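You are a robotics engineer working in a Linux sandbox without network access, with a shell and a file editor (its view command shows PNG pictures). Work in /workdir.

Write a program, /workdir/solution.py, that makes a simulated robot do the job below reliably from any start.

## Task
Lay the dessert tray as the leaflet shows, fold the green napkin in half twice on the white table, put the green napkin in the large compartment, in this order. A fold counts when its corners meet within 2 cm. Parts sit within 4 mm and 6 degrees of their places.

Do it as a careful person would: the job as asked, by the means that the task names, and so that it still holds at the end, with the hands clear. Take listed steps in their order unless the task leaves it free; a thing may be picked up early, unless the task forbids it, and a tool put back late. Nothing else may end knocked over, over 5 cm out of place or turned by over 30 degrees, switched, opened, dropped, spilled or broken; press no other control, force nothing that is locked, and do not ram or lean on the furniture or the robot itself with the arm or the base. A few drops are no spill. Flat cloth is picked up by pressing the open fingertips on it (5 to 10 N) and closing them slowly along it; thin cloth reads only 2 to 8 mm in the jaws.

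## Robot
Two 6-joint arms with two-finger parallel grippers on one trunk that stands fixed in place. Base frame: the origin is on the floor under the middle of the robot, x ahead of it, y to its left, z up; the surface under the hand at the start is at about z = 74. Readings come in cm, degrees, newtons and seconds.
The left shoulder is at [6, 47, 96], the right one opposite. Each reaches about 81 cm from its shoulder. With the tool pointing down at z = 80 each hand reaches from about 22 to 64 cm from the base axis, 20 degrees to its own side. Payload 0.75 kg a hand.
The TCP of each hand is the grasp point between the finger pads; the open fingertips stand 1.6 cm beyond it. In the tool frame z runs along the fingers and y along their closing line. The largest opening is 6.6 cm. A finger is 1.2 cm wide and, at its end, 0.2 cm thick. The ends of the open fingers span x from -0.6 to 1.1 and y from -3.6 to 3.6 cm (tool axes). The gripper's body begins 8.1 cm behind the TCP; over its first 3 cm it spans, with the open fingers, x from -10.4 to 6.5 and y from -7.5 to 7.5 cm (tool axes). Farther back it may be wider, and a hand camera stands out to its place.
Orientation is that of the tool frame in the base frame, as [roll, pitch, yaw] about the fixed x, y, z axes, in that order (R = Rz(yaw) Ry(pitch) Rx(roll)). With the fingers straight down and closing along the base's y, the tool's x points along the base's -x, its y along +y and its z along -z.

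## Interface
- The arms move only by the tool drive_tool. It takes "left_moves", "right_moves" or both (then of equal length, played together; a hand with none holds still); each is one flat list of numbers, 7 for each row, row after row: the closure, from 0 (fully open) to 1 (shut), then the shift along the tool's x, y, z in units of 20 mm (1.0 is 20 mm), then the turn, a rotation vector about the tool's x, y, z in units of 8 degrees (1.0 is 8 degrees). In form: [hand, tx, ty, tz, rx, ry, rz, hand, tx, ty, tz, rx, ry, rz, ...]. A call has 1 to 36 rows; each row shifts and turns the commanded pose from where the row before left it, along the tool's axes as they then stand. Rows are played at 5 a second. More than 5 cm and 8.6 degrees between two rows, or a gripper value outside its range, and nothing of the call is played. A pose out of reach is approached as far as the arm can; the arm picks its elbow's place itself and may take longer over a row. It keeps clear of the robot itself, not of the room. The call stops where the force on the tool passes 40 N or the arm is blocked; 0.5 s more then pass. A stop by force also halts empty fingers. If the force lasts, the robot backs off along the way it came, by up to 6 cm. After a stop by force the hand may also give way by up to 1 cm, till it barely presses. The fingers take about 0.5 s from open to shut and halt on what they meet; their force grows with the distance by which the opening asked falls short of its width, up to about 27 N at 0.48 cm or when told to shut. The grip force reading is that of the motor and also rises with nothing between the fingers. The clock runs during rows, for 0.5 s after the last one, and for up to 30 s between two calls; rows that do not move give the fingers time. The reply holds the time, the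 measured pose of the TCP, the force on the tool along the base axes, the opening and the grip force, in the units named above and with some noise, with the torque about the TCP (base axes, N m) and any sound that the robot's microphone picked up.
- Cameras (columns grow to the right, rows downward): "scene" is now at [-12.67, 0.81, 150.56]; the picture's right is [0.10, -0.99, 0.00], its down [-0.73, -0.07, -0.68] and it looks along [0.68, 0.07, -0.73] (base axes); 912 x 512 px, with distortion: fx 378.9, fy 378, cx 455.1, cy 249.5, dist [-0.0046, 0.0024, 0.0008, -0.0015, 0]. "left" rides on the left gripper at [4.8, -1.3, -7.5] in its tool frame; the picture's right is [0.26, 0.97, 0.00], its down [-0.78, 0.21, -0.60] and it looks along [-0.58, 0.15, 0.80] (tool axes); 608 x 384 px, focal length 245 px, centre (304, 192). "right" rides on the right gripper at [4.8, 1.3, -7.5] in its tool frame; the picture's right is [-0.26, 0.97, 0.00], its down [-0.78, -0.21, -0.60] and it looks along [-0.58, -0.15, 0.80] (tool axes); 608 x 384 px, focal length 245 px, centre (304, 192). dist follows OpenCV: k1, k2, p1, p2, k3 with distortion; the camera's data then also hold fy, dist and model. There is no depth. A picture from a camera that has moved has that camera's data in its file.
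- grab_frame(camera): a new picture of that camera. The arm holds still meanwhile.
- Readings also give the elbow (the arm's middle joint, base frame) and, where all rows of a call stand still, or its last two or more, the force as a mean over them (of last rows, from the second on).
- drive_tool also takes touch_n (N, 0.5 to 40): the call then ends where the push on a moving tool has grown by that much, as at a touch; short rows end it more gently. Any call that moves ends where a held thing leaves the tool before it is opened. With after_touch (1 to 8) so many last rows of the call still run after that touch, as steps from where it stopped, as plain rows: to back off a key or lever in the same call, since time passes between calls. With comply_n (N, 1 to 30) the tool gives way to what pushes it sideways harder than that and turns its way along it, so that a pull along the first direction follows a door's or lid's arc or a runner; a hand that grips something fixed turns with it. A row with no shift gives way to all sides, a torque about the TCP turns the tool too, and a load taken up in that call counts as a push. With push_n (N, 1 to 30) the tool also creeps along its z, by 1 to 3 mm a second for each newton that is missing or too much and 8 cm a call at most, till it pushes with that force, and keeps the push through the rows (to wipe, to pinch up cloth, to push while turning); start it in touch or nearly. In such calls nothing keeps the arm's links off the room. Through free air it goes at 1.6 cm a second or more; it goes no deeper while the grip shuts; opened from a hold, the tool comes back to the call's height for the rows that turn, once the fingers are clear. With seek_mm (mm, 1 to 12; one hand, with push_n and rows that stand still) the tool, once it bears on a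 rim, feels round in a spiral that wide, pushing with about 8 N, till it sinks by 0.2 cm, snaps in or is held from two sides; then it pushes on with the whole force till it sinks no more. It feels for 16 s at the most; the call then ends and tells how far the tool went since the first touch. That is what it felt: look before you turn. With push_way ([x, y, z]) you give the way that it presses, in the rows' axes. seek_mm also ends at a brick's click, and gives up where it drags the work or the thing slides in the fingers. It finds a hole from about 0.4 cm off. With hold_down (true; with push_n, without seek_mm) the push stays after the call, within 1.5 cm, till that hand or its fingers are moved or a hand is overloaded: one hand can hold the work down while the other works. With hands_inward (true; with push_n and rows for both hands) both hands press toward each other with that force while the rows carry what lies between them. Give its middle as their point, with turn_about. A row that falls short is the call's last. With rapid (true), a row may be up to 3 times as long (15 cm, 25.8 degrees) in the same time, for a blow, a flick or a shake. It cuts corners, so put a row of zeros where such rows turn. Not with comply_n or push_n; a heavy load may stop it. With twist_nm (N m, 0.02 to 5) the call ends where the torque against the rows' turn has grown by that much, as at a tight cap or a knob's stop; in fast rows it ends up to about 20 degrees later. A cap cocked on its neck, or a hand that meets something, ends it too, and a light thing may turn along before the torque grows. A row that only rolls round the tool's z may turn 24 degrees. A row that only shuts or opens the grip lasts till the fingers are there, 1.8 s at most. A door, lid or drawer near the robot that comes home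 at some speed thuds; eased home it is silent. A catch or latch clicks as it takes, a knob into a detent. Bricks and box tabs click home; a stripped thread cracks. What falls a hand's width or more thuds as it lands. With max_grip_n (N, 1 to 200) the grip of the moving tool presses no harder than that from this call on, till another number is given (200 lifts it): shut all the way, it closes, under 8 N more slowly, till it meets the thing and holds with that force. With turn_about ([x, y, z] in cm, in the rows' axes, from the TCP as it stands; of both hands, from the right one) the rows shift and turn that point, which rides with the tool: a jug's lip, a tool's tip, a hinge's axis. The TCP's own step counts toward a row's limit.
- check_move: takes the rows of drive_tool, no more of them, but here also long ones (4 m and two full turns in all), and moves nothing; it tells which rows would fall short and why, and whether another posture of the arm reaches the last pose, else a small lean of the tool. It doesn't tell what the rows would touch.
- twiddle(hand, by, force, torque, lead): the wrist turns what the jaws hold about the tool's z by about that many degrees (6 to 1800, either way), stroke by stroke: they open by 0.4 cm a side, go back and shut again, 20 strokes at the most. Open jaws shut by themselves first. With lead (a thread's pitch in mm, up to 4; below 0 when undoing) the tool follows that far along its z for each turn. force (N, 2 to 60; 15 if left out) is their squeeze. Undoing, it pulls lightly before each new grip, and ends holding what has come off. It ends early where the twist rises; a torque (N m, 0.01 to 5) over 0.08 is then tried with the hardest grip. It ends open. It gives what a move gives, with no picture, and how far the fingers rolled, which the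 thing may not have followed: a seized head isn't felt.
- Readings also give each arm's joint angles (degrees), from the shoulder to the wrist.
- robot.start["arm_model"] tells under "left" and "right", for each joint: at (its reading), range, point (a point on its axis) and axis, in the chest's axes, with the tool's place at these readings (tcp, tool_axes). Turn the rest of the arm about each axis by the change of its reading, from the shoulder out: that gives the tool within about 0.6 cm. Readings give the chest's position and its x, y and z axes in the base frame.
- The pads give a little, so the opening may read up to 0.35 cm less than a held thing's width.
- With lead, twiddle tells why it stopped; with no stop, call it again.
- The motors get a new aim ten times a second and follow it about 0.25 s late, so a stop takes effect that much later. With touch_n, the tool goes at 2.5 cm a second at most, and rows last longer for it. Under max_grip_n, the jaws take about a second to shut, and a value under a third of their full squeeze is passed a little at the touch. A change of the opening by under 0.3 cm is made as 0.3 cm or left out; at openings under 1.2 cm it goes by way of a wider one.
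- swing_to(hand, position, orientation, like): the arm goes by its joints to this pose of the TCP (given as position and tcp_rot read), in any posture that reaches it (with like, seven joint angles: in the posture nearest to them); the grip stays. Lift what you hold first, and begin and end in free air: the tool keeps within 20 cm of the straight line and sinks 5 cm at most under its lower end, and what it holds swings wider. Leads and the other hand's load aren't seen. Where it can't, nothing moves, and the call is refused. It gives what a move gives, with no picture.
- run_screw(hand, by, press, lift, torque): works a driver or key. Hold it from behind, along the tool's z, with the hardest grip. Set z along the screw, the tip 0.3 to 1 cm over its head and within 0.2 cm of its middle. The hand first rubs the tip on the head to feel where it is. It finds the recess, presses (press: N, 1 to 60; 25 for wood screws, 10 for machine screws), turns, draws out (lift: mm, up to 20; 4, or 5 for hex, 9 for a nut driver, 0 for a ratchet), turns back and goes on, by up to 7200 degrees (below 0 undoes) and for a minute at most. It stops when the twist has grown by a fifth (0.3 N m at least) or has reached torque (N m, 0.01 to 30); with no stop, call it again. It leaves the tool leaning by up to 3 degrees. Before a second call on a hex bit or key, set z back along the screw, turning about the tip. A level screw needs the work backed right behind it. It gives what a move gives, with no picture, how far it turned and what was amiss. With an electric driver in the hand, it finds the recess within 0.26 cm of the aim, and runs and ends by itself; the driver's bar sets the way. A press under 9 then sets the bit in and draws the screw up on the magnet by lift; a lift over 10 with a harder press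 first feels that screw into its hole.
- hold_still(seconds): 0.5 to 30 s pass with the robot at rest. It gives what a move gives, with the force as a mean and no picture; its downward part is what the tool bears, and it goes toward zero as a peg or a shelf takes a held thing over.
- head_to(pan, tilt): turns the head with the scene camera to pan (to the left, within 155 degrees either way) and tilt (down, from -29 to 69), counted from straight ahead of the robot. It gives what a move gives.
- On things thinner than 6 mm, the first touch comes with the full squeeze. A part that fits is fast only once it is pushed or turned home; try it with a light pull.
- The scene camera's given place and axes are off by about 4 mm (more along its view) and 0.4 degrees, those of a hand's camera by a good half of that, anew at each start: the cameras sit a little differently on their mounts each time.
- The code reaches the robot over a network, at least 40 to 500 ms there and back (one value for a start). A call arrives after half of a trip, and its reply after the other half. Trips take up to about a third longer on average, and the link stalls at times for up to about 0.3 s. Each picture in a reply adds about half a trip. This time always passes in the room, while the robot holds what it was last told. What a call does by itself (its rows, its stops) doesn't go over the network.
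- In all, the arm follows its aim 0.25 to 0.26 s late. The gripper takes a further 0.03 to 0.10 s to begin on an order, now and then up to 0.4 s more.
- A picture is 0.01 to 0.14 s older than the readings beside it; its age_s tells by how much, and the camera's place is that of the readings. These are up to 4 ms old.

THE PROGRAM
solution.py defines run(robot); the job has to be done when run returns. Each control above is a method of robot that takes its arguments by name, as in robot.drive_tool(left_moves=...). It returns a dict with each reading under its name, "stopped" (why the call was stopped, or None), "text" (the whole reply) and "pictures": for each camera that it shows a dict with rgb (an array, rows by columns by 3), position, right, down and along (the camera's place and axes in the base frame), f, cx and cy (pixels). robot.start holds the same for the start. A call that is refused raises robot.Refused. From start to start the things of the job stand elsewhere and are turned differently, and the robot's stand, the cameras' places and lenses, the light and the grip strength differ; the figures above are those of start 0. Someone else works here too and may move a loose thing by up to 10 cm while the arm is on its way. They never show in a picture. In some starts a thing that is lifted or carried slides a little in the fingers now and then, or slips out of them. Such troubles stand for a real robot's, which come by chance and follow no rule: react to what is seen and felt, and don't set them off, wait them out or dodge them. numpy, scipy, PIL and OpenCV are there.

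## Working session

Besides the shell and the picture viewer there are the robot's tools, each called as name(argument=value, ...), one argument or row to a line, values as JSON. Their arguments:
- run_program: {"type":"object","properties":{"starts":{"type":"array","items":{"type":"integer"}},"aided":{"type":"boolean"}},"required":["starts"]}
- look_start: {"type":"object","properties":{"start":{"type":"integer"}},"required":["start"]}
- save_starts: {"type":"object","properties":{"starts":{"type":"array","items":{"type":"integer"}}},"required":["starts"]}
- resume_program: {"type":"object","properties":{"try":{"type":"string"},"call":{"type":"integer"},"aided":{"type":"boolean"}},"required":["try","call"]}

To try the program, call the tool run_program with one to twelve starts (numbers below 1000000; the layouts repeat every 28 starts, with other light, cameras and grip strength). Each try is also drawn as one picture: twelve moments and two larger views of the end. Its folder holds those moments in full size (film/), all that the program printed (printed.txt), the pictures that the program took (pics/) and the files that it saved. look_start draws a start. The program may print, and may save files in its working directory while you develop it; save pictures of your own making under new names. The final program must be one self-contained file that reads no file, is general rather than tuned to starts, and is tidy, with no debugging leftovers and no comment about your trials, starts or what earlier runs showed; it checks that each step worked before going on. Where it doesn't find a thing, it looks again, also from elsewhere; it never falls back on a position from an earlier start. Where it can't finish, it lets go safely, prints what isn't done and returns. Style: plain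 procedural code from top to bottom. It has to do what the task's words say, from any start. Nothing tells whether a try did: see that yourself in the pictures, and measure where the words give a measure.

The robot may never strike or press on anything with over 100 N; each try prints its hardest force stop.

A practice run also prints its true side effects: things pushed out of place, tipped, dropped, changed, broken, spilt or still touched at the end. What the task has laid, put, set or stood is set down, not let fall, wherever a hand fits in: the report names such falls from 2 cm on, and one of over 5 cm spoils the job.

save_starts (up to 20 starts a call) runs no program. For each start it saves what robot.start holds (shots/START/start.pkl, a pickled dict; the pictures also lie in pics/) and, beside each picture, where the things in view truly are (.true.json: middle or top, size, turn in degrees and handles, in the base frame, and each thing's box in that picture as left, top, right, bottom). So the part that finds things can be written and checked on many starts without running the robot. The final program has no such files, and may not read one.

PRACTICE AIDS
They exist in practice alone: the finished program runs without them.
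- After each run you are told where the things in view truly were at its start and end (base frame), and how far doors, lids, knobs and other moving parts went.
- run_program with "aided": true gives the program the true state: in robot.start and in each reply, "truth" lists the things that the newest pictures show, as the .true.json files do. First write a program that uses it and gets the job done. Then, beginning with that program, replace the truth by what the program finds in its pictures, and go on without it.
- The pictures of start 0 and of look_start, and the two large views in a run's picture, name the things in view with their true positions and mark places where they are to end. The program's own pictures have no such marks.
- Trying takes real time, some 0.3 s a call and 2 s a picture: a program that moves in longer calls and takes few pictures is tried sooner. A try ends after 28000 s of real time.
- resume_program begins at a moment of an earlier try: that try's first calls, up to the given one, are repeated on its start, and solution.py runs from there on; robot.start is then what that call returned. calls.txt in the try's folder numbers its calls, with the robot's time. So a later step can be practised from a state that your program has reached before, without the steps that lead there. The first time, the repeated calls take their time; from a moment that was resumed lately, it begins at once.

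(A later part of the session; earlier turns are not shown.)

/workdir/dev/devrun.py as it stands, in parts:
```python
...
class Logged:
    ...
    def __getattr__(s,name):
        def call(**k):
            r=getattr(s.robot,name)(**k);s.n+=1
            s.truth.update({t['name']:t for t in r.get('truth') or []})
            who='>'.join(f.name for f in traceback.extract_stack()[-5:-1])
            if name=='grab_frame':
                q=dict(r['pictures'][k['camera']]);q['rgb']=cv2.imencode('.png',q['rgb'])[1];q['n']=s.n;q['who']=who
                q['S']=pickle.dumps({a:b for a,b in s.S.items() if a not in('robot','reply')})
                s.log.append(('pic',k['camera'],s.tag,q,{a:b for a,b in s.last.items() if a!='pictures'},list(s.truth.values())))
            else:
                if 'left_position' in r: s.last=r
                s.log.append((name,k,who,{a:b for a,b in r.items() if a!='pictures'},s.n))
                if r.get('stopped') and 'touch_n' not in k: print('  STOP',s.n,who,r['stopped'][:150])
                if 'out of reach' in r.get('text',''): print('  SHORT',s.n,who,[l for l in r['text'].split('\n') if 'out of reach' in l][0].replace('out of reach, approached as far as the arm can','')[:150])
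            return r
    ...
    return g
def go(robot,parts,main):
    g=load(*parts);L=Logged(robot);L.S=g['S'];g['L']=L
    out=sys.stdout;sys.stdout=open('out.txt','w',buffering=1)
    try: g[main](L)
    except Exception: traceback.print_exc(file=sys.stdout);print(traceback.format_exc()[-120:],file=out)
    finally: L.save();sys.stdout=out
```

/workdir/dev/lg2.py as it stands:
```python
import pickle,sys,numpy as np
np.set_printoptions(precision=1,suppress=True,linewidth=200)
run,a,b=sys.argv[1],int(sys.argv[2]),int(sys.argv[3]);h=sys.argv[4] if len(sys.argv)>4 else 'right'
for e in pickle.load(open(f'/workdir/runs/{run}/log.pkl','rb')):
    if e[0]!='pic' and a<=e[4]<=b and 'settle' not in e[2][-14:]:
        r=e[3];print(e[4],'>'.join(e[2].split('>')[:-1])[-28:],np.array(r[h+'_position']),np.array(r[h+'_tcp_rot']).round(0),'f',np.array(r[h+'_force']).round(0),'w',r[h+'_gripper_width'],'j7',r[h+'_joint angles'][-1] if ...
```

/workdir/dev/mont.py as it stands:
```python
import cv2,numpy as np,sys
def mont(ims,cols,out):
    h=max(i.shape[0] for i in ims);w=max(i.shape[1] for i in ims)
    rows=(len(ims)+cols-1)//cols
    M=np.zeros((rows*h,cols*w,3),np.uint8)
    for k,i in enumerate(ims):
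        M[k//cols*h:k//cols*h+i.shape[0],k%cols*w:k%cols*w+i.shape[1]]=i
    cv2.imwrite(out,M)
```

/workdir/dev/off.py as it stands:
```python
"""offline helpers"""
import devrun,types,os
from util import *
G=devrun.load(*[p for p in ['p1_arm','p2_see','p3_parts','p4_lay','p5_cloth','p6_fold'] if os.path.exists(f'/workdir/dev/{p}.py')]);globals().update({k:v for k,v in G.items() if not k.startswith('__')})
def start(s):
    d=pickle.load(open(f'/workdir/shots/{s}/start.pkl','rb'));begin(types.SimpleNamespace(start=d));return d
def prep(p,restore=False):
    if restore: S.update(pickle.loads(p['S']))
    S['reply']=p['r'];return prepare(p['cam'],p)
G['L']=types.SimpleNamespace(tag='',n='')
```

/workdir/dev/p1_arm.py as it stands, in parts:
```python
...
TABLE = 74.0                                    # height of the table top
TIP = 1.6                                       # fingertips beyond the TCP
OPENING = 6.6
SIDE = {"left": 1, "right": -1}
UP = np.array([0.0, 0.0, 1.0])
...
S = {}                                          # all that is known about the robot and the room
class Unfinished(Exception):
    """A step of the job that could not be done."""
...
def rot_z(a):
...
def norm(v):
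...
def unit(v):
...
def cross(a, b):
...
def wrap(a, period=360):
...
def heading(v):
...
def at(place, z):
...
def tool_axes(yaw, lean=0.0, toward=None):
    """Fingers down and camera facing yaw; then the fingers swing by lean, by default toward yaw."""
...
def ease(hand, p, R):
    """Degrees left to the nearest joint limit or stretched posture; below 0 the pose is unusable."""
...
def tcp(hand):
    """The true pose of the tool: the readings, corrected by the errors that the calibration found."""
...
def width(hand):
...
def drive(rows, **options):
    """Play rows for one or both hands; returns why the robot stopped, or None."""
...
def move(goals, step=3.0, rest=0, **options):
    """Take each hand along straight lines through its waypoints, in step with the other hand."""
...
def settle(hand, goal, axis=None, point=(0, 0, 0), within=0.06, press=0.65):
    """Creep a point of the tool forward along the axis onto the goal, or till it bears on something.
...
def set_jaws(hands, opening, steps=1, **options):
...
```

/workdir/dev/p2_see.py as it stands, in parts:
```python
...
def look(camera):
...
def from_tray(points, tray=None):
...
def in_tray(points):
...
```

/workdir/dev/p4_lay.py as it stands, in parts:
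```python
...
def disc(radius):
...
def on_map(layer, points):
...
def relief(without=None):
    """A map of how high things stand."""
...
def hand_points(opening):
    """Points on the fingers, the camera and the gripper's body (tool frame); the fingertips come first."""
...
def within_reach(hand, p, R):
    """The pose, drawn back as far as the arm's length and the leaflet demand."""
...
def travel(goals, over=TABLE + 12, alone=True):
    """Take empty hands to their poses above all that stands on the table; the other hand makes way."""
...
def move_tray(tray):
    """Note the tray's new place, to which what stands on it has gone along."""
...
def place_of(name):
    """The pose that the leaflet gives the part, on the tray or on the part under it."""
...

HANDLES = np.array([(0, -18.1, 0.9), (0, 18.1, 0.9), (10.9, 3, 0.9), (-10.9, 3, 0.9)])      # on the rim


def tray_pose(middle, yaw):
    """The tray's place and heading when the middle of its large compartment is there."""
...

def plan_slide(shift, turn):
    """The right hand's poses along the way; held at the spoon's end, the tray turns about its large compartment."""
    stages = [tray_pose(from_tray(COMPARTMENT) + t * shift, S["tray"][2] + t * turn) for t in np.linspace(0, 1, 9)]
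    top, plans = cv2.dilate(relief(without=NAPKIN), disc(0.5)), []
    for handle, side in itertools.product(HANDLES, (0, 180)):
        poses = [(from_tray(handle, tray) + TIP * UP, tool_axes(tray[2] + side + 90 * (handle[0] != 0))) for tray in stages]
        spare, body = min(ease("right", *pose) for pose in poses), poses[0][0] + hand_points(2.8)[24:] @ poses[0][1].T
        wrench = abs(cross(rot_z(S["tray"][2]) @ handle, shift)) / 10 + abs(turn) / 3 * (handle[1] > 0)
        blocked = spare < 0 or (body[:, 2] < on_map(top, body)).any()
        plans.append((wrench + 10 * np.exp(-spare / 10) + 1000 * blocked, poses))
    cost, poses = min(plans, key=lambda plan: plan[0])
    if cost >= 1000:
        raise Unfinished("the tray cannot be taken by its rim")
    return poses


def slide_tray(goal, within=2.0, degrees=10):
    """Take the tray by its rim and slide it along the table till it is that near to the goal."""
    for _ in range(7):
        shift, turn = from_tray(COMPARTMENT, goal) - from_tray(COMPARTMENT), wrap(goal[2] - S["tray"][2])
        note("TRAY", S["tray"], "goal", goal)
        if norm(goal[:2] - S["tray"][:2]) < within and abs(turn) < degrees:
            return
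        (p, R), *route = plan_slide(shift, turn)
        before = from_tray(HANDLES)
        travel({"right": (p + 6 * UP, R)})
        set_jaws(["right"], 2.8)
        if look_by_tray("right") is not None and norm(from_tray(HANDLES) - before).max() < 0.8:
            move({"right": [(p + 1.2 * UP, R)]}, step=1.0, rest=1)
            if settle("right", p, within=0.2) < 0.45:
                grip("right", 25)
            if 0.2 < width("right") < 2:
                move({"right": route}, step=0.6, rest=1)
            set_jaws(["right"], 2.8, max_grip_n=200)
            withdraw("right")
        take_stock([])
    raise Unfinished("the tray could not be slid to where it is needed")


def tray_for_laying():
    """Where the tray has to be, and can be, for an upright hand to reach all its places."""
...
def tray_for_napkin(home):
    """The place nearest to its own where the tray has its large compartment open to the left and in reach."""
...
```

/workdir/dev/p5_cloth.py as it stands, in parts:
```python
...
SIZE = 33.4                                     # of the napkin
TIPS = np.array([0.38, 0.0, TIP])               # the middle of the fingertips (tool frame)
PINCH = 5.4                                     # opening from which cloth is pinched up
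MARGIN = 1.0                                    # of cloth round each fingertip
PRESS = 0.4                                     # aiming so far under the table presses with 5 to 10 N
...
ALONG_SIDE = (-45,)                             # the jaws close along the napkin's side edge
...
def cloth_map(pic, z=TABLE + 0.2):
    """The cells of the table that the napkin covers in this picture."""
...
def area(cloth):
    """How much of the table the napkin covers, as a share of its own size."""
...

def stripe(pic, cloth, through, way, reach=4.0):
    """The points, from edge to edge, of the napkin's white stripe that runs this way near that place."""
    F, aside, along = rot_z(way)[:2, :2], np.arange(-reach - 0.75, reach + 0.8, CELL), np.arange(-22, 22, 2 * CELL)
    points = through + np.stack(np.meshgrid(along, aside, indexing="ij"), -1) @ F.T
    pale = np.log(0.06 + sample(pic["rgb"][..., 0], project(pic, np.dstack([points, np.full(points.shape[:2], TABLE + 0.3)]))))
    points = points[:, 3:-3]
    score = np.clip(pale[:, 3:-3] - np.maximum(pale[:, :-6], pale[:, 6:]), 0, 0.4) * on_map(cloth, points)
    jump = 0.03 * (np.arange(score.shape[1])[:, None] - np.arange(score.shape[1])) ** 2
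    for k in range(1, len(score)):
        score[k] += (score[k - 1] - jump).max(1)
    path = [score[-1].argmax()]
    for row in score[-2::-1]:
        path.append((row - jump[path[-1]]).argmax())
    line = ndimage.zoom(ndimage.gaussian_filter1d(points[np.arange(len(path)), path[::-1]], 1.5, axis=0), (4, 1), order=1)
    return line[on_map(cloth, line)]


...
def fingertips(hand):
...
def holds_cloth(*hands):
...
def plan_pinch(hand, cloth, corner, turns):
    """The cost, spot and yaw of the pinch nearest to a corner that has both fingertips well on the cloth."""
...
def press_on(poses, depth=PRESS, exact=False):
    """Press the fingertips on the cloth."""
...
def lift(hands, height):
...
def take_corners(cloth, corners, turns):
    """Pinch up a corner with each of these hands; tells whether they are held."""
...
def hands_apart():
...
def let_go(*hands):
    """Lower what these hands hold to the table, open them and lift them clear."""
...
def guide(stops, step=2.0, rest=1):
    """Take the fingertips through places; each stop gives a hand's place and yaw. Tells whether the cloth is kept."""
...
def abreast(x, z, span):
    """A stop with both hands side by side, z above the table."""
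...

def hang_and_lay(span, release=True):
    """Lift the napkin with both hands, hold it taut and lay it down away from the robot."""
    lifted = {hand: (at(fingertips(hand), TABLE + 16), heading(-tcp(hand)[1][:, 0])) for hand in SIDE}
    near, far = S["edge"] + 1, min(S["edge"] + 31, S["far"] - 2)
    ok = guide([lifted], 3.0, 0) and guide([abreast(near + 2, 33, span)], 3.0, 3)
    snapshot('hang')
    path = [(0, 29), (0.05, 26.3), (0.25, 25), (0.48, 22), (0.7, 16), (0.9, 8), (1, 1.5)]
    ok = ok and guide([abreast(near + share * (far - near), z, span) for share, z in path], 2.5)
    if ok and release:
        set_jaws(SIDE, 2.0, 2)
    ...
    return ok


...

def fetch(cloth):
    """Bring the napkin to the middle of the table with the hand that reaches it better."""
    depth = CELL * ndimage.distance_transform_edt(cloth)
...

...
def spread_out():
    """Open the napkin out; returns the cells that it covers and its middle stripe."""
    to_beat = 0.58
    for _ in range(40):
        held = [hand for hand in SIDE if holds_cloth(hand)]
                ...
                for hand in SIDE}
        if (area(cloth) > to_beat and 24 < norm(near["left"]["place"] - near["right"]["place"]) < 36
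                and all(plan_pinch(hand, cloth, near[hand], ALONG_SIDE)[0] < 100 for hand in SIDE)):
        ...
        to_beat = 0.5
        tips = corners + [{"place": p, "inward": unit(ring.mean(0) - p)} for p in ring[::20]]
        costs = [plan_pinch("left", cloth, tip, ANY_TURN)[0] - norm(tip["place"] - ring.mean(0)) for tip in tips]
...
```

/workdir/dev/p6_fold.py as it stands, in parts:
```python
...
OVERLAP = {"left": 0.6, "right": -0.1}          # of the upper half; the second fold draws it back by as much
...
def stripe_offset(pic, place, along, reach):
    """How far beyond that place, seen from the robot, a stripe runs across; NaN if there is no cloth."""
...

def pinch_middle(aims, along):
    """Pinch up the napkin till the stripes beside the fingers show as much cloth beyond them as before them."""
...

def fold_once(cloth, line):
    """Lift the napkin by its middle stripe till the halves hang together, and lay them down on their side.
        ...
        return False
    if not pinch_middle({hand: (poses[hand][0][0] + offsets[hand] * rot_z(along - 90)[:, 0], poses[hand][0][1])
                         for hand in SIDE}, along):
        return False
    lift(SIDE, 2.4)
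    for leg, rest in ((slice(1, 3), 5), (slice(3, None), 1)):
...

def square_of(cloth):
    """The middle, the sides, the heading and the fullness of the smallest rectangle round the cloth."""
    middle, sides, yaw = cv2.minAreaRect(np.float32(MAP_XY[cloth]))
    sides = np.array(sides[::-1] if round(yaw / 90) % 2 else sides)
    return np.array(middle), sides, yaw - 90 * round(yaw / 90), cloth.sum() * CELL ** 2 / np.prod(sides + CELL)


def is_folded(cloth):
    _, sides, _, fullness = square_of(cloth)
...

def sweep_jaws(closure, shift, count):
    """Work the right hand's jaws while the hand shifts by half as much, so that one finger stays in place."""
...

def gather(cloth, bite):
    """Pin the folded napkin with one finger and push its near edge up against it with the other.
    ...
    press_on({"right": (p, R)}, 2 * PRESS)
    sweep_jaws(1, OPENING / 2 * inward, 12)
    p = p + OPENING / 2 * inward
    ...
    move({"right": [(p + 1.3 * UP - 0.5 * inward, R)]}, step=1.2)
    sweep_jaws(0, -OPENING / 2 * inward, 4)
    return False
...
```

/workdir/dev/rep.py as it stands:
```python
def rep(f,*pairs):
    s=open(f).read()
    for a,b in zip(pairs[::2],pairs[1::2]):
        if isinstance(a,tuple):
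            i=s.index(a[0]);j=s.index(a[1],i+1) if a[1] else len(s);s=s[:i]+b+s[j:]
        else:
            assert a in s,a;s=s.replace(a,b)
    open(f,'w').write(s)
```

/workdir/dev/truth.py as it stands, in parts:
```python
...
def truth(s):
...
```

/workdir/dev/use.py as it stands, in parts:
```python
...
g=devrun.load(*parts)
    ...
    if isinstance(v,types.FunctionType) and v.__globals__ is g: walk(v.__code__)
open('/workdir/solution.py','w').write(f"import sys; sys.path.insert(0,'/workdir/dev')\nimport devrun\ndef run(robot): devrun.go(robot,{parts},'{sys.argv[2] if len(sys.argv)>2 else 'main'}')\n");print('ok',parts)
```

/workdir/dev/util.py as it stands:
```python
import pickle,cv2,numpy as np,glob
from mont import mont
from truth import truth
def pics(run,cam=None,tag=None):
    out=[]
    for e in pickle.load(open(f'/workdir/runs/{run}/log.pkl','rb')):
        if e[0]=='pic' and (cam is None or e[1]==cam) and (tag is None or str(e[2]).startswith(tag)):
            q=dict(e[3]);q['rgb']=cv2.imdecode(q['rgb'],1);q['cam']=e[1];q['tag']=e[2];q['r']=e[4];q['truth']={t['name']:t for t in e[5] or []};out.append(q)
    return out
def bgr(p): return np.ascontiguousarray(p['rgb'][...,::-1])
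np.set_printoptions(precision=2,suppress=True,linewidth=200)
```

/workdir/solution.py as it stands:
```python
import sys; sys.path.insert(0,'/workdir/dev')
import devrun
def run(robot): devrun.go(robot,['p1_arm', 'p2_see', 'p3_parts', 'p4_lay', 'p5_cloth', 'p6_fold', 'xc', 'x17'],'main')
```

View /workdir/dev/a.png

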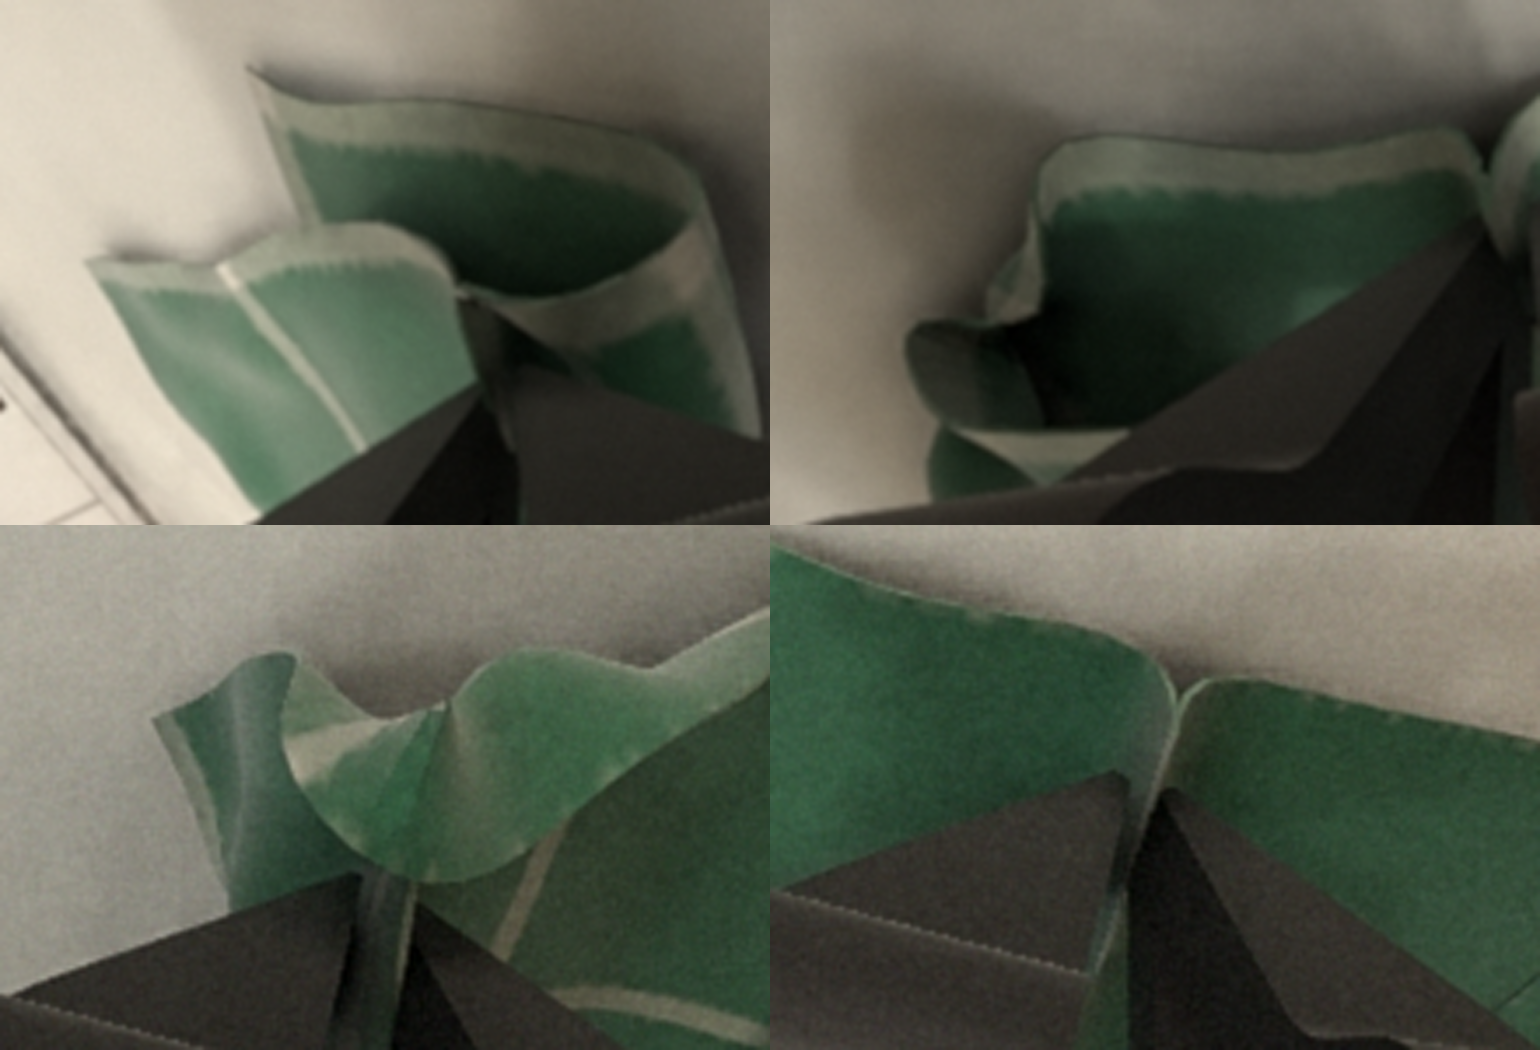

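```bash
cd /workdir/dev; python - <<'EOF'
from rep import rep
rep('p4_lay.py',('def plan_slide','def slide_tray'),'''def drawn(handle, goal):
    """The places that the tray passes while this point of its rim, about which it is free to turn, goes to the goal."""
    start, turn = from_tray(COMPARTMENT), wrap(goal[2] - S["tray"][2])
    trays = [S["tray"]]
    for t in np.linspace(0, 1, 41)[1:]:
        place = from_tray(handle, tray_pose(start + t * (from_tray(COMPARTMENT, goal) - start), S["tray"][2] + t * turn))
        lever = rot_z(trays[-1][2]) @ handle
        yaw = trays[-1][2] + np.degrees(cross(lever, place - from_tray(handle, trays[-1])) / (lever @ lever + GYRATION ** 2))
        trays.append(at(place - rot_z(yaw) @ handle, yaw))
    return trays[::4]


def plan_slide(goal):
    """The right hand's poses along the stroke that brings the tray nearest to the goal."""
    top, plans = cv2.dilate(relief(without=NAPKIN), disc(0.5)), []
    for handle in HANDLES:
        trays = drawn(handle, goal)
        miss = norm(from_tray(HANDLES, trays[-1]) - from_tray(HANDLES, goal)).mean()
        for side, lean in itertools.product((0, 180), (0, 15, -15, 30, -30, 42)):
            axes = [tool_axes(tray[2] + side + 90 * (handle[0] != 0), lean) for tray in trays]
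            poses = [(from_tray(handle, tray) - R @ TIPS + 0.47 * abs(R[2, 0]) * UP, R) for tray, R in zip(trays, axes)]
            spare, body = min(ease("right", *pose) for pose in poses), poses[0][0] + hand_points(2.8)[24:] @ axes[0].T
            blocked = spare < 0 or (body[:, 2] < on_map(top, body)).any()
            plans.append((miss + (lean / 30) ** 2 + 2 * np.exp(-spare / 10) + 1000 * blocked, poses))
    cost, poses = min(plans, key=lambda plan: plan[0])
    note("stroke", cost, in_tray(poses[0][0]))
    if cost >= 1000:
        raise Unfinished("the tray cannot be taken by its rim")
    return poses


''','''        shift, turn = from_tray(COMPARTMENT, goal) - from_tray(COMPARTMENT), wrap(goal[2] - S["tray"][2])
''','','abs(turn) < degrees','abs(wrap(goal[2] - S["tray"][2])) < degrees','plan_slide(shift, turn)','plan_slide(goal)',
'travel({"right": (p + 6 * UP, R)})','travel({"right": within_reach("right", p + 7 * UP, R)})','settle("right", p, within=0.2) < 0.45','settle("right", p, -UP, within=0.2) < 0.45',
'''# on the rim
''','''# on the rim
GYRATION = 11.5                                 # the tray's weight rests about this far from its middle
''')
rep('p5_cloth.py','''TIPS = np.array([0.38, 0.0, TIP])               # the middle of the fingertips (tool frame)
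''','',('def hang_and_lay','def fetch'),'''def hang_and_lay(span, outward=True, release=True):
    """Lift the napkin with both hands, hold it taut and lay it down, away from the robot or toward it.

    Laid outward, the edge that hung free comes nearest. Laid inward, the pinched-up edge falls open as well.
    """
    lifted = {hand: (at(fingertips(hand), TABLE + 16), heading(-tcp(hand)[1][:, 0])) for hand in SIDE}
    if outward:
        first, last = S["edge"] + 1, min(S["edge"] + 31, S["far"] - 2)
    else:
        first, last = min(S["edge"] + 38, S["far"] + 2), S["edge"] + 5.5
    ok = guide([lifted], 3.0, 0) and guide([abreast(first + (last - first) / 15, 33, span)], 3.0, 3)
    path = [(0, 29), (0.05, 26.3), (0.23, 25), (0.43, 22), (0.65, 16), (0.87, 8), (1, 1.5)]
    ok = ok and guide([abreast(first + share * (last - first), z, span) for share, z in path], 2.5)
    if ok and release:
        set_jaws(SIDE, PINCH, 2)
        guide([abreast(last + (2 if outward else -1), 6, span)], 1.5, 0)
    return ok


def middle_stripe(pic, cloth):
    """The stripe across the middle of the napkin, if that lies flat enough to be folded along it."""
    middle, sides, yaw, fullness = square_of(cloth)
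    note("FLAT", middle, sides, yaw, fullness)
    if sides.min() < 30 or fullness < 0.88 or abs(yaw) > 20:
        return None
    line = stripe(pic, cloth, middle, 90 + yaw, 3.0)
    chord = line[-1] - line[0]
    note("STRIPE", norm(chord), np.ptp(cross(line, unit(chord))), heading(chord))
    return line if norm(chord) > 31.2 and np.ptp(cross(line, unit(chord))) < 1.2 else None


''','def stripe(','''def square_of(cloth):
    """The middle, the sides, the heading and the fullness of the smallest rectangle round the cloth."""
    middle, sides, yaw = cv2.minAreaRect(np.float32(MAP_XY[cloth]))
    sides = np.array(sides[::-1] if round(yaw / 90) % 2 else sides)
    return np.array(middle), sides, yaw - 90 * round(yaw / 90), cloth.sum() * CELL ** 2 / np.prod(sides + CELL)


def stripe(''','''    to_beat = 0.58
''','''    passes = [(0.58, False)]                    # still to be tried: how much of the napkin must show, and the way
''',('        if (area(cloth) > to_beat','        tips = corners'),'''        if (passes and area(cloth) > passes[0][0] and 24 < norm(near["left"]["place"] - near["right"]["place"]) < 36
                and all(plan_pinch(hand, cloth, near[hand], ALONG_SIDE)[0] < 100 for hand in SIDE)):
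            outward = passes.pop(0)[1]
            if not (take_corners(cloth, near, ALONG_SIDE) and hang_and_lay(np.clip(hands_apart() + 2, 26, 30.3), outward)):
                let_go(*SIDE)
            continue
        passes = [(0.5, False), (0.68, True), (0.65, False)]
''')
rep('p1_arm.py','OPENING = 6.6\n','''TIPS = np.array([0.38, 0.0, TIP])               # the middle of the fingertips (tool frame)
OPENING = 6.6
''')
rep('p6_fold.py',('def square_of','def is_folded'),'',('def sweep_jaws','def gather'),'',
'sweep_jaws(1, OPENING / 2 * inward, 12)','sweep_jaws("right", 0, OPENING / 2 * inward, 12)','sweep_jaws(0, -OPENING / 2 * inward, 4)','sweep_jaws("right", OPENING, -OPENING / 2 * inward, 4)',
('def pinch_middle','def fold_once'),'''def sweep_jaws(hand, opening, shift, count):
    """Work the jaws while the hand shifts by half as much, so that one finger stays in place."""
    step, closure = shift / count @ tcp(hand)[1] / 2, 1 - opening / OPENING
    rows = [np.r_[c, step, 0, 0, 0] for c in np.linspace(S["closure"][hand], closure, count + 1)[1:]]
    S["closure"][hand] = closure
    drive({hand: rows + [[closure, 0, 0, 0, 0, 0, 0]] * 3})


def even_out(hand, along):
    """Gather more cloth into the pinch till the stripes on both sides of the fingers are equally far from them."""
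    out, (p, R) = rot_z(along - 90)[:, 0], tcp(hand)
    p = at(p, TABLE - (R @ TIPS)[2] + 0.47 * abs(R[2, 0]))
    for allowed in (0.7, 0.8, 0.9, 1.0, 1.1):
        move({hand: [(p + 0.5 * UP, R)]}, rest=1)
        L.tag='pinched'
        pic, tips = look(hand), fingertips(hand)
        L.tag=''
        both = [stripe_offset(pic, (tips + 5 * side * out)[:2], along, 3.25) for side in (1, -1)]
        excess = sum(both) - OVERLAP[hand]
        note("EVEN", hand, np.array(both) + [5, -5], "excess", excess, "w", width(hand))
        if not holds_cloth(hand) or not allowed < abs(excess) < 5:
            break
        shift = np.sign(excess) * (abs(excess) + 0.2) / 2 * out
        sweep_jaws(hand, 2 * norm(shift), shift, 2)
        move({hand: [(p + shift - 0.55 * UP, R)]}, step=0.5, rest=1)
        sweep_jaws(hand, 0, -shift, 4)
    return holds_cloth(hand) and abs(excess) <= allowed


''',('    if not pinch_middle','    lift(SIDE, 2.4)'),'''    press_on({hand: (poses[hand][0][0] + (offsets[hand] - OVERLAP[hand] / 2) * rot_z(along - 90)[:, 0], poses[hand][0][1])
              for hand in SIDE}, PRESS + 0.15, exact=True)
    set_jaws(SIDE, 0, 6)
    if not all([even_out(hand, along) for hand in SIDE]):
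        return False
''','lift(SIDE, 2.4)','lift(SIDE, 1.5)')
EOF
python use.py y1; python - <<'EOF'
from off import *
G['note']=lambda *a:None
for s in range(28):
    start(s);T=truth(s);t=T[TRAY];S['tray']=home=np.r_[t['centre'][:2],t['yaw']];S['edge']=T.get('white table',{'top':[52.5]})['top'][0]-31.3
    l=T.get('dessert tray leaflet');S['leaflet']=np.array([l['centre'][0]-10.5,l['centre'][1],l['yaw']+90]) if l else np.array([S['edge']+40,15,0.])
    S['napkin']=np.zeros(MAP_XY.shape[:2],bool);log=[]
    def sl(goal,within=2,deg=10,tag=''):
        for k in range(7):
            if norm(goal[:2]-S['tray'][:2])<within and abs(wrap(goal[2]-S['tray'][2]))<deg: break
            P=plan_slide(goal);h=min(HANDLES,key=lambda h:norm(from_tray(h)-P[0][0]));move_tray(drawn(h,goal)[-1])
        if k: log.append(f"{tag}{k}:{S['tray'].round().astype(int).tolist()}")
    sl(tray_for_laying(),tag='lay')
    for n in PARTS: S['parts'][n]=place_of(n)
    b=tray_for_napkin(home);u=tray_pose(from_tray(COMPARTMENT,b),home[2]);sl(u,tag='u');sl(b,3,tag='b');sl(u,8,tag='u');sl(home,3.5,tag='h');print(s,home,*log)
EOF
```

```text
ok ['p1_arm', 'p2_see', 'p3_parts', 'p4_lay', 'p5_cloth', 'p6_fold', 'xc', 'y1']
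0 [ 49.9 -26.4 -95. ] u1:[45, -27, -90] h1:[50, -26, -95]
1 [ 54.5 -40.3   4. ]
2 [ 37.9 -40.8 178. ] u1:[49, -42, 185] b1:[42, -48, 266] u1:[49, -41, 178] h1:[38, -42, 173]
3 [  44.5  -46.2 -172. ] u1:[50, -47, -170] b1:[44, -53, -93] u1:[50, -46, -172] h1:[45, -46, -174]
4 [ 52.4 -30.1 178. ] u1:[56, -30, 181] b1:[49, -37, 268] u1:[57, -30, 179] h1:[52, -30, 176]
5 [ 57.8 -28.3  75. ] lay1:[46, -25, 75] u2:[57, -30, 80]
6 [  50.7  -35.6 -100. ] u1:[46, -35, -98] h1:[51, -36, -100]
7 [ 51.2 -25.5 -88. ] u1:[51, -29, -89] h1:[51, -26, -88]
8 [ 54. -35. -80.] u1:[49, -36, -82] h1:[54, -35, -80]
9 [ 51.4 -35.3 -18. ]
10 [ 57.2 -34.3 -89. ] u1:[49, -34, -89] h1:[57, -34, -89]
11 [ 48.8 -26.7 -87. ] u1:[43, -28, -82] h1:[49, -27, -87]
12 [ 48.6 -44.9  87. ] u1:[52, -45, 87] h1:[49, -45, 87]
13 [ 61.4 -30.6 -91. ] u1:[49, -30, -91] h1:[61, -31, -91]
14 [ 51.4 -42.1 -86. ] u1:[49, -42, -86]
15 [  39.2  -25.6 -177. ] u1:[48, -26, -173] b1:[42, -33, -93] u1:[49, -26, -177] h1:[40, -27, -183]
16 [ 45.5 -36.1 -91. ] u1:[43, -36, -91]
17 [  55.3  -23.9 -102. ] u2:[48, -28, -99] h2:[56, -24, -106]
18 [  48.3  -28.4 -180. ] b1:[42, -36, -94] u1:[49, -28, -181]
19 [  41.5  -35.6 -178. ] u1:[49, -36, -174] b1:[42, -43, -93] u1:[49, -36, -178] h1:[42, -36, -183]
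20 [ 49.3 -33.7 -91. ] u1:[47, -34, -91]
21 [  48.5  -42.2 -101. ] u1:[44, -42, -99] h1:[49, -42, -101]
22 [ 52.1 -37.4 -98. ]
23 [ 58.2 -38.3  80. ] lay1:[47, -36, 80] u1:[58, -38, 80]
24 [ 54.7 -26.5 -94. ] u1:[46, -27, -89] h1:[55, -26, -94]
25 [ 53.8 -35.  175. ] u1:[57, -35, 176] b1:[49, -42, 268] u1:[57, -35, 176]
26 [ 48.6 -42.6 -80. ]
27 [ 48.1 -41.1 -94. ]
```

resume_program(
  try="030_start0",
  call=89,
  aided=true,
)

```text
start 0: the program ran to its end; ended at 1769 s after 519 calls; force stops 0; side effects: dt napkin is still touched; picture: runs/050_start0/film.png
truly, at the start (base frame, cm): dessert tray middle [49.9, -26.4, 75.0], turned -95.0 degrees; mousse glass middle [43.3, 8.3, 77.2], turned 62.0 degrees; cherry middle [34.7, 3.6, 75.0], turned -52.0 degrees; cream jug middle [46.9, -6.0, 76.5], turned -125.0 degrees; jug lid middle [55.7, -5.9, 75.3], turned -72.0 degrees; macaron middle [55.5, 1.4, 75.0], turned -144.0 degrees; small spoon middle [28.4, 12.0, 74.5], turned 133.0 degrees; green napkin middle [46.1, 29.7, 76.3], its own corners [[51.5, 28.7, 74.1], [48.9, 20.3, 74.1], [41.5, 24.0, 74.1], [47.7, 41.0, 74.1]], 21% lying open; white table top [52.5, 10.0, 74.0], turned -90.0 degrees; large compartment top [57.1, -27.1, 74.5], turned -95.0 degrees; dessert tray leaflet middle [71.9, 15.4, 87.3], turned -86.0 degrees
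truly, at the end (base frame, cm): dessert tray middle [49.9, -26.4, 75.0], turned -95.0 degrees; mousse glass middle [60.5, 80.9, 77.2], turned 132.0 degrees; cherry middle [47.5, 82.1, 75.0], turned 45.0 degrees; cream jug middle [41.4, -26.3, 77.5], turned -143.0 degrees; jug lid middle [36.8, -16.5, 75.9], turned -68.0 degrees; macaron middle [42.3, 82.2, 75.0], turned -58.0 degrees; small spoon middle [36.8, 79.2, 74.5], turned -120.0 degrees; green napkin middle [38.7, 13.8, 75.4], its own corners [[44.2, 35.0, 78.4], [32.3, 18.5, 74.1], [33.7, -8.0, 76.3], [40.0, 14.6, 74.1]], 31% lying open; white table top [52.5, 10.0, 74.0], turned -90.0 degrees; large compartment top [57.1, -27.1, 74.5], turned -95.0 degrees; dessert tray leaflet middle [71.9, 15.4, 87.3], turned -86.0 degrees
truly, parts that move: light switch rocker turns from -7 (shut) to 7 (open) degrees: 7 at the start, 7 to 7 on the way, 7 at the end
in spread_out
    raise Unfinished("the napkin could not be spread out")
Unfinished: the napkin could not be spread out
```

```bash
cd /workdir/dev; python - <<'EOF'
from rep import rep
rep('devrun.py',"            r=getattr(s.robot,name)(**k);s.n+=1","            if time.time()-s.t0>s.limit: raise TimeoutError('dev time limit')\n            r=getattr(s.robot,name)(**k);s.n+=1","def go(robot,parts,main):","def go(robot,parts,main,limit=600):","L.S=g['S'];","L.S=g['S'];L.limit=limit;")
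rep('use.py',"else 'main'}')","else 'main'}',{60*float(os.environ.get('MIN',8))})")
EOF
grep -E "STATE|FLAT|STRIPE" ../runs/050_start0/out.txt | awk '/STATE/{printf "\n%s %s %s %s %s %s | ",$1,$3,$4,$5,($6 ~ /^0/ ? $6:""),""} /FLAT|STRIPE/{$1="";printf "%s",$0}' | cut -c1-150; python last.py sta 8 >/dev/null
```

```text
1 278.6 [] 0.79   |  FLAT [43.29 4.73] [29.78 32.37] 4.24 0.9
16 318.4 [] 0.83   |  FLAT [40.31 10.24] [29.41 32.98] 1.06 0.93
26 351.9 ['left'] 0.29   | 
38 389.6 ['left', 'right'] 0.26  | 
42 399.9 [] 0.28   |  FLAT [52.21 2.53] [18.42 33.94] -21.53 0.49
53 435.3 ['left'] 0.34   | 
65 471.4 ['left', 'right'] 0.51  | 
80 519.9 [] 0.72   |  FLAT [42.43 7.96] [25.94 32.89] 1.12 0.93
95 563.7 [] 0.83   |  FLAT [39.11 7.72] [29. 33.31] -0.83 0.94
107 595.7 [] 0.79   |  FLAT [38.85 7.58] [28.14 32.88] -4.09 0.94
119 622.1 [] 0.74   |  FLAT [38.93 7.98] [25.99 32.85] -1.15 0.95
130 653.9 [] 0.74   |  FLAT [39.32 7.6 ] [27.25 33.09] -4.86 0.9
145 698.8 [] 0.55   |  FLAT [33.39 9.26] [20.17 33.69] -3.42 0.89
155 727.6 ['left'] 0.36   | 
167 759.6 ['left', 'right'] 0.37  | 
183 799.8 [] 0.65   |  FLAT [44.65 2.06] [28.68 29.44] 2.45 0.84
198 844.0 [] 0.7   |  FLAT [39.18 8.47] [30.69 32.06] 4.72 0.78
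208 877.5 ['left'] 0.37   | 
219 912.8 ['left', 'right'] 0.39  | 
235 957.7 [] 0.67   |  FLAT [43.86 5.87] [25.88 31.99] 1.97 0.89
250 997.8 [] 0.77   |  FLAT [37.52 7.65] [28.46 33.57] -9.87 0.89
265 1040.9 [] 0.71   |  FLAT [44.19 6.33] [27.68 32.11] 9.09 0.88
280 1080.4 [] 0.8   |  FLAT [38.77 8.44] [28.02 32.99] -4.34 0.95
290 1114.0 ['left'] 0.29   | 
301 1145.1 ['left', 'right'] 0.4  | 
317 1189.5 [] 0.65   |  FLAT [42. 3.59] [29.27 29.11] 5.19 0.84
332 1229.9 [] 0.69   |  FLAT [37.53 6.41] [29.62 29.96] -7.29 0.85
347 1269.7 [] 0.6   |  FLAT [47.48 6.72] [23.29 33.1 ] 6.24 0.86
358 1301.1 ['left'] 0.32   | 
370 1332.6 ['left', 'right'] 0.33  | 
386 1373.3 [] 0.57   |  FLAT [45.75 3.88] [25. 30.25] 0.0 0.83
401 1417.6 [] 0.76   |  FLAT [38.23 5.18] [29.46 33.01] -2.79 0.86
416 1463.0 [] 0.63   |  FLAT [46.19 7.1 ] [25.3 34.22] 12.53 0.8
427 1498.5 ['left'] 0.31   | 
439 1531.8 ['left', 'right'] 0.4  | 
455 1576.7 [] 0.7   |  FLAT [42.62 6.32] [27.74 31.91] 3.05 0.86
471 1622.4 [] 0.79   |  FLAT [37.98 3.6 ] [28.76 33.34] -1.49 0.9
481 1656.1 ['left'] 0.32   | 
493 1692.4 ['left', 'right'] 0.42  | 
509 1733.1 [] 0.33   |  FLAT [51.14 12.13] [15.86 37.08] 24.87 0.61
```

View /workdir/dev/a.png

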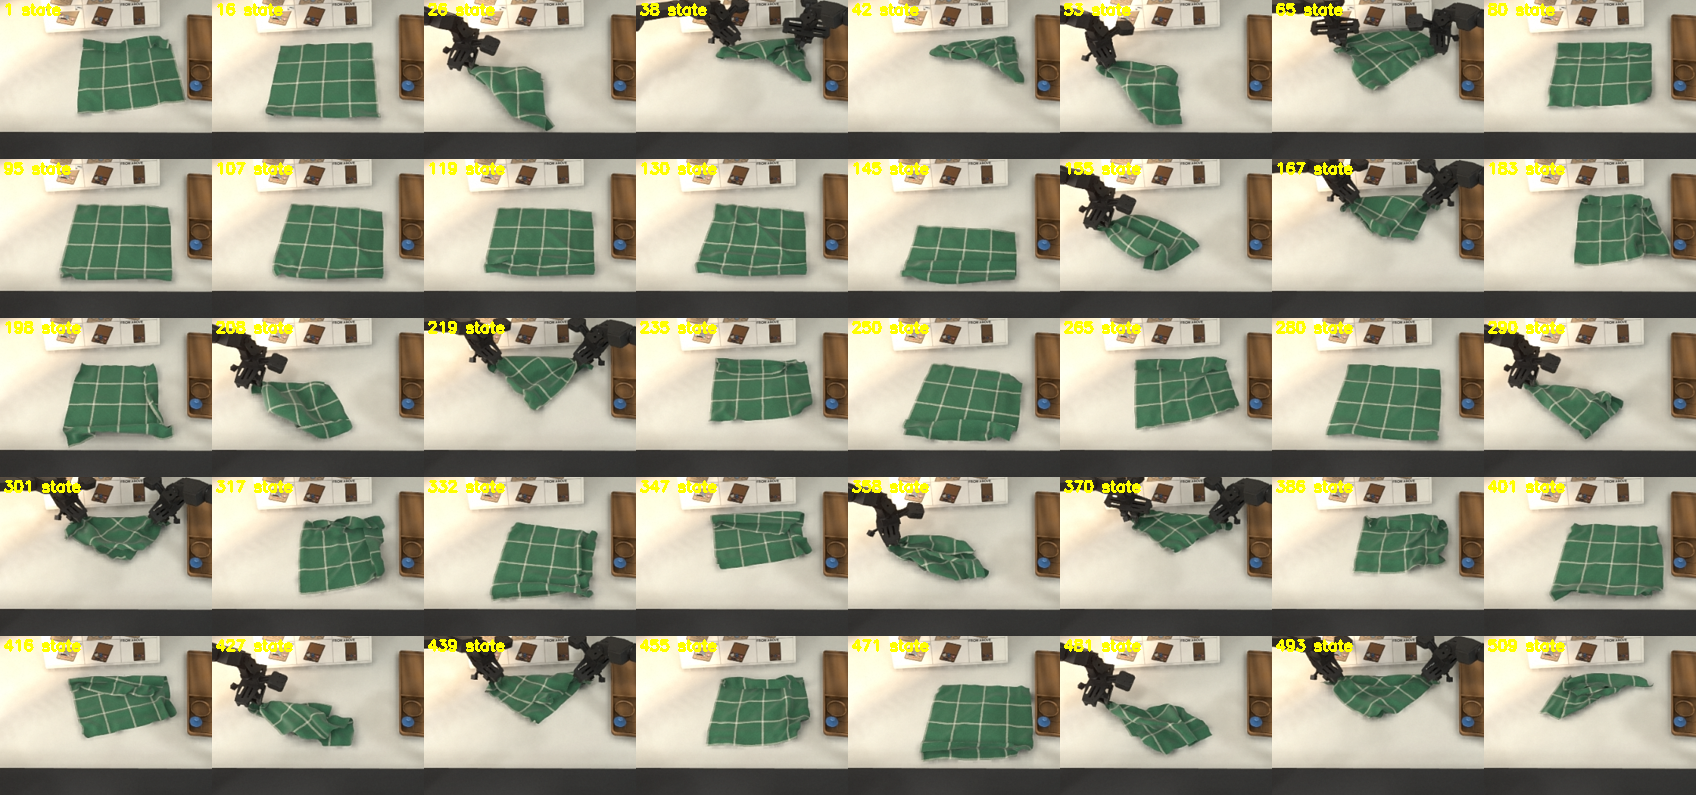

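```bash
cd /workdir/dev; python - <<'EOF'
from util import *
P=pics('050_start0')
g=lambda n:[p for p in P if p['n']==n][0]
nx=lambda n,c:[p for p in P if p['n']>n and p['cam']==c][0]
c=lambda p:cv2.resize(bgr(p)[240:380,320:542],(608,384),interpolation=cv2.INTER_CUBIC)
mont([c(g(16)),c(g(95)),c(g(280)),bgr(nx(16,'left')),bgr(nx(95,'left')),bgr(nx(95,'right'))],3,'a.png')
EOF
python lg2.py 050_start0 96 106 left | cut -c1-120; python lg2.py 050_start0 99 104 right | cut -c1-120
```

```text
96 travel>move>follow [29.3 21.4 81.2] [-179.   -9.   92.] f [ 2. -2.  5.] w 5.43 j7 -33.2 
99 press_on>move>follow [29.8 21.5 76.5] [-180.   -8.   93.] f [ 1. -3.  5.] w 5.43 j7 -31.8 
100 press_on>move>follow [29.8 21.5 75.9] [-180.   -8.   93.] f [ 1.  2. 16.] w 5.43 j7 -31.5 
101 take_corners>pinch>press_on [29.8 21.5 75.8] [-180.   -8.   93.] f [ 0.  3. 16.] w 5.43 j7 -31.5 
102 take_corners>pinch>set_jaws [29.6 21.3 75.8] [-180.   -8.   93.] f [-3.  1. 15.] w 0.0 j7 -32.1 
103 lift>move>follow [29.6 21.3 77.7] [-179.   -8.   93.] f [ 2. -2. -1.] w 0.0 j7 -32.8 stopped in row 3 (left hand): t
104 spread_out>let_go>set_jaws [29.6 21.3 77.7] [-180.   -8.   93.] f [ 2. -0. -0.] w 5.4 j7 -32.5 
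105 let_go>move>follow [29.4 21.  84.5] [-179.   -8.   93.] f [-1.  2. -8.] w 5.4 j7 -33.8 
106 park>move>follow [ 27.6  67.  100.2] [-179.    2. -178.] f [-7. -7. -6.] w 5.4 j7 -43.1 
99 press_on>move>follow [28.9 -6.3 76.5] [-178.    0.  -89.] f [1. 1. 4.] w 5.4 j7 -27.4 
100 press_on>move>follow [28.7 -6.2 75.6] [-178.    1.  -89.] f [2. 4. 8.] w 5.4 j7 -27.5 
101 take_corners>pinch>press_on [28.8 -6.1 75.6] [-178.    1.  -89.] f [-2. -3. 15.] w 5.4 j7 -27.7 
102 take_corners>pinch>set_jaws [28.8 -5.9 75.6] [-178.    1.  -89.] f [-3. -4. 16.] w 0.57 j7 -27.8 
103 lift>move>follow [28.6 -6.4 77.1] [-178.    0.  -89.] f [-4. -6. -0.] w 0.21 j7 -27.8 stopped in row 3 (left hand): 
104 spread_out>let_go>set_jaws [28.7 -6.4 77.1] [-178.   -0.  -89.] f [-1. -2. -0.] w 5.4 j7 -27.7 
```

View /workdir/dev/a.png

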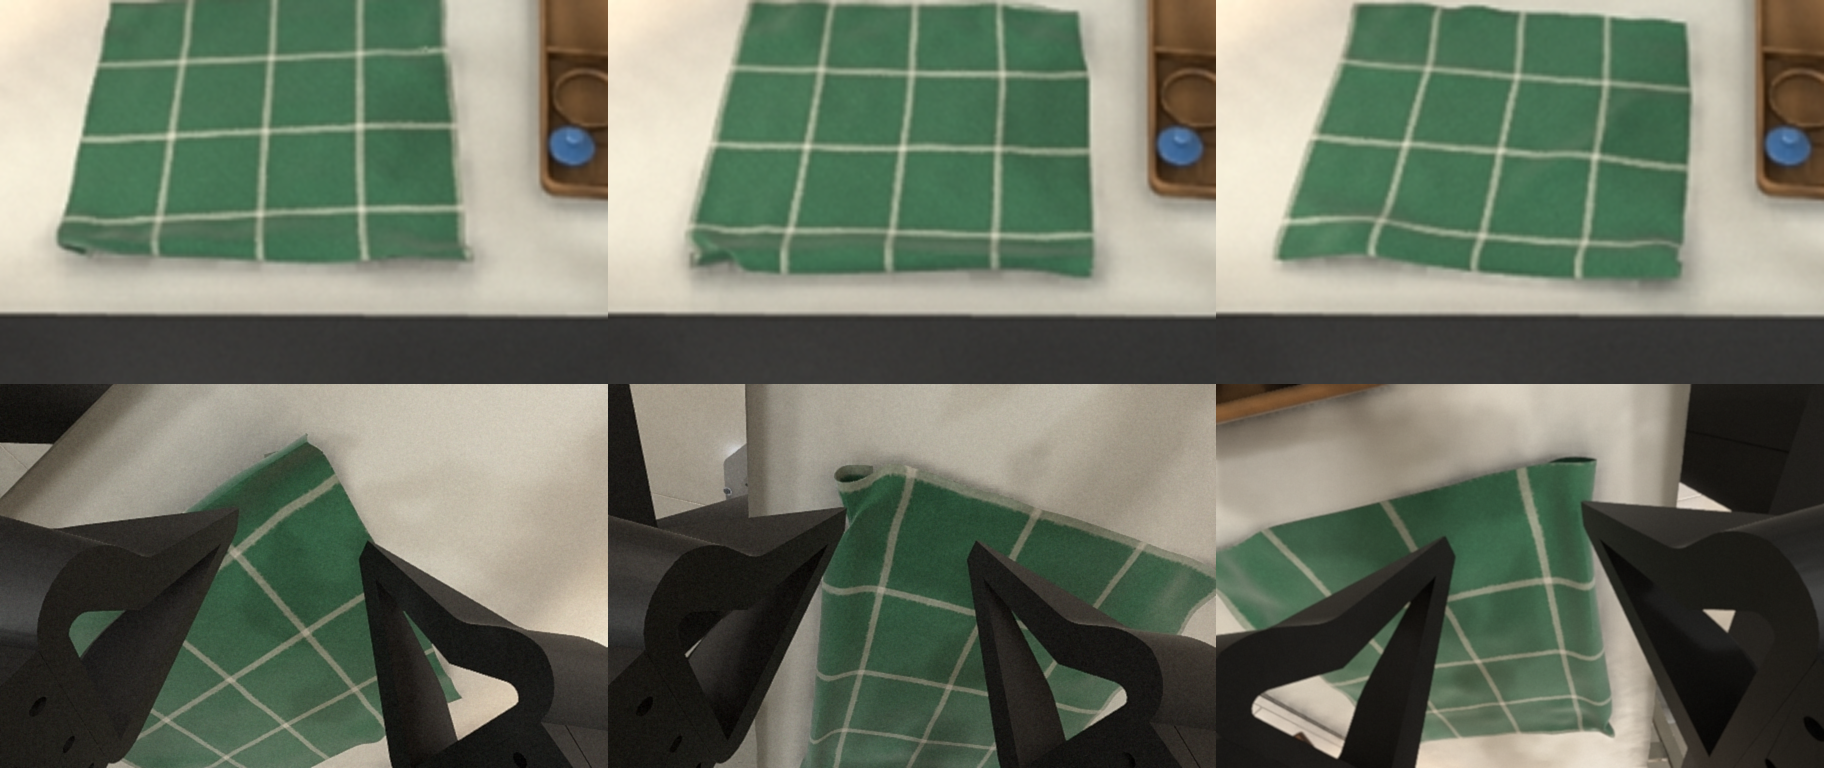

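```bash
cd /workdir/dev; python - <<'EOF'
from rep import rep
rep('p5_cloth.py',('    if sides.min() < 30','def fetch'),'''    if sides[0] < 27 or sides[1] < 31.5 or fullness < 0.85 or abs(yaw) > 20:
        return None
    F = rot_z(yaw)[:2, :2]
    lines = [stripe(pic, cloth, middle + (sides[0] / 2 - k * SIZE / 4) * F[:, 0], 90 + yaw, 2.75) for k in (3, 2, 1)]
    if min(len(line) for line in lines) < 200:
        return None
    chord, spacing = lines[1][-1] - lines[1][0], np.diff([line[[14, -15]] @ F[:, 0] for line in lines], axis=0)
    note("STRIPE", norm(chord), np.ptp(cross(lines[1], unit(chord))), heading(chord), spacing.ravel())
    straight = norm(chord) > 31.2 and np.ptp(cross(lines[1], unit(chord))) < 1.2
    return lines[1] if straight and abs(spacing - 8).max() < 1.6 else None


''')
EOF
python - <<'EOF'
from off import *
for p in pics('050_start0','scene','state'):
    if p['n'] in(1,16,95,107,130,250,265,280,401,455,471):
        q=prep(p,True);G['L'].n=p['n'];G['note']=lambda *a:a[0]=='STRIPE' and print(p['n'],np.round(a[1:4],1),a[4]);print(p['n'],middle_stripe(q,cloth_map(q)) is not None)
EOF
MIN=14 python use.py y1
```

```text
1 [31.9  0.  94.2] [ 6.1   6.6  11.89 12.35]
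1 False
16 [32.   0.4 92.6] [8.34 7.97 8.29 8.35]
16 True
95 [32.1  0.2 88.7] [8.13 8.18 8.44 8.51]
95 True
107 [32.2  0.7 84.6] [5.92 7.49 8.35 8.36]
107 False
130 [31.6  0.4 84.3] [5.13 6.85 8.14 8.36]
130 False
250 [32.6  0.2 80.3] [8.1  8.31 8.5  8.34]
250 True
265 [ 31.    0.8 102.1] [4.35 4.85 7.83 8.35]
265 False
280 [32.4  0.6 84.3] [7.41 8.15 8.31 8.37]
280 True
401 [32.1  0.6 86.8] [7.38 8.2  8.68 8.57]
401 True
455 [31.   1.  94.1] [4.   3.03 7.45 8.43]
455 False
471 [32.1  0.5 87. ] [6.75 7.28 8.35 8.29]
471 True
ok ['p1_arm', 'p2_see', 'p3_parts', 'p4_lay', 'p5_cloth', 'p6_fold', 'xc', 'y1']
```

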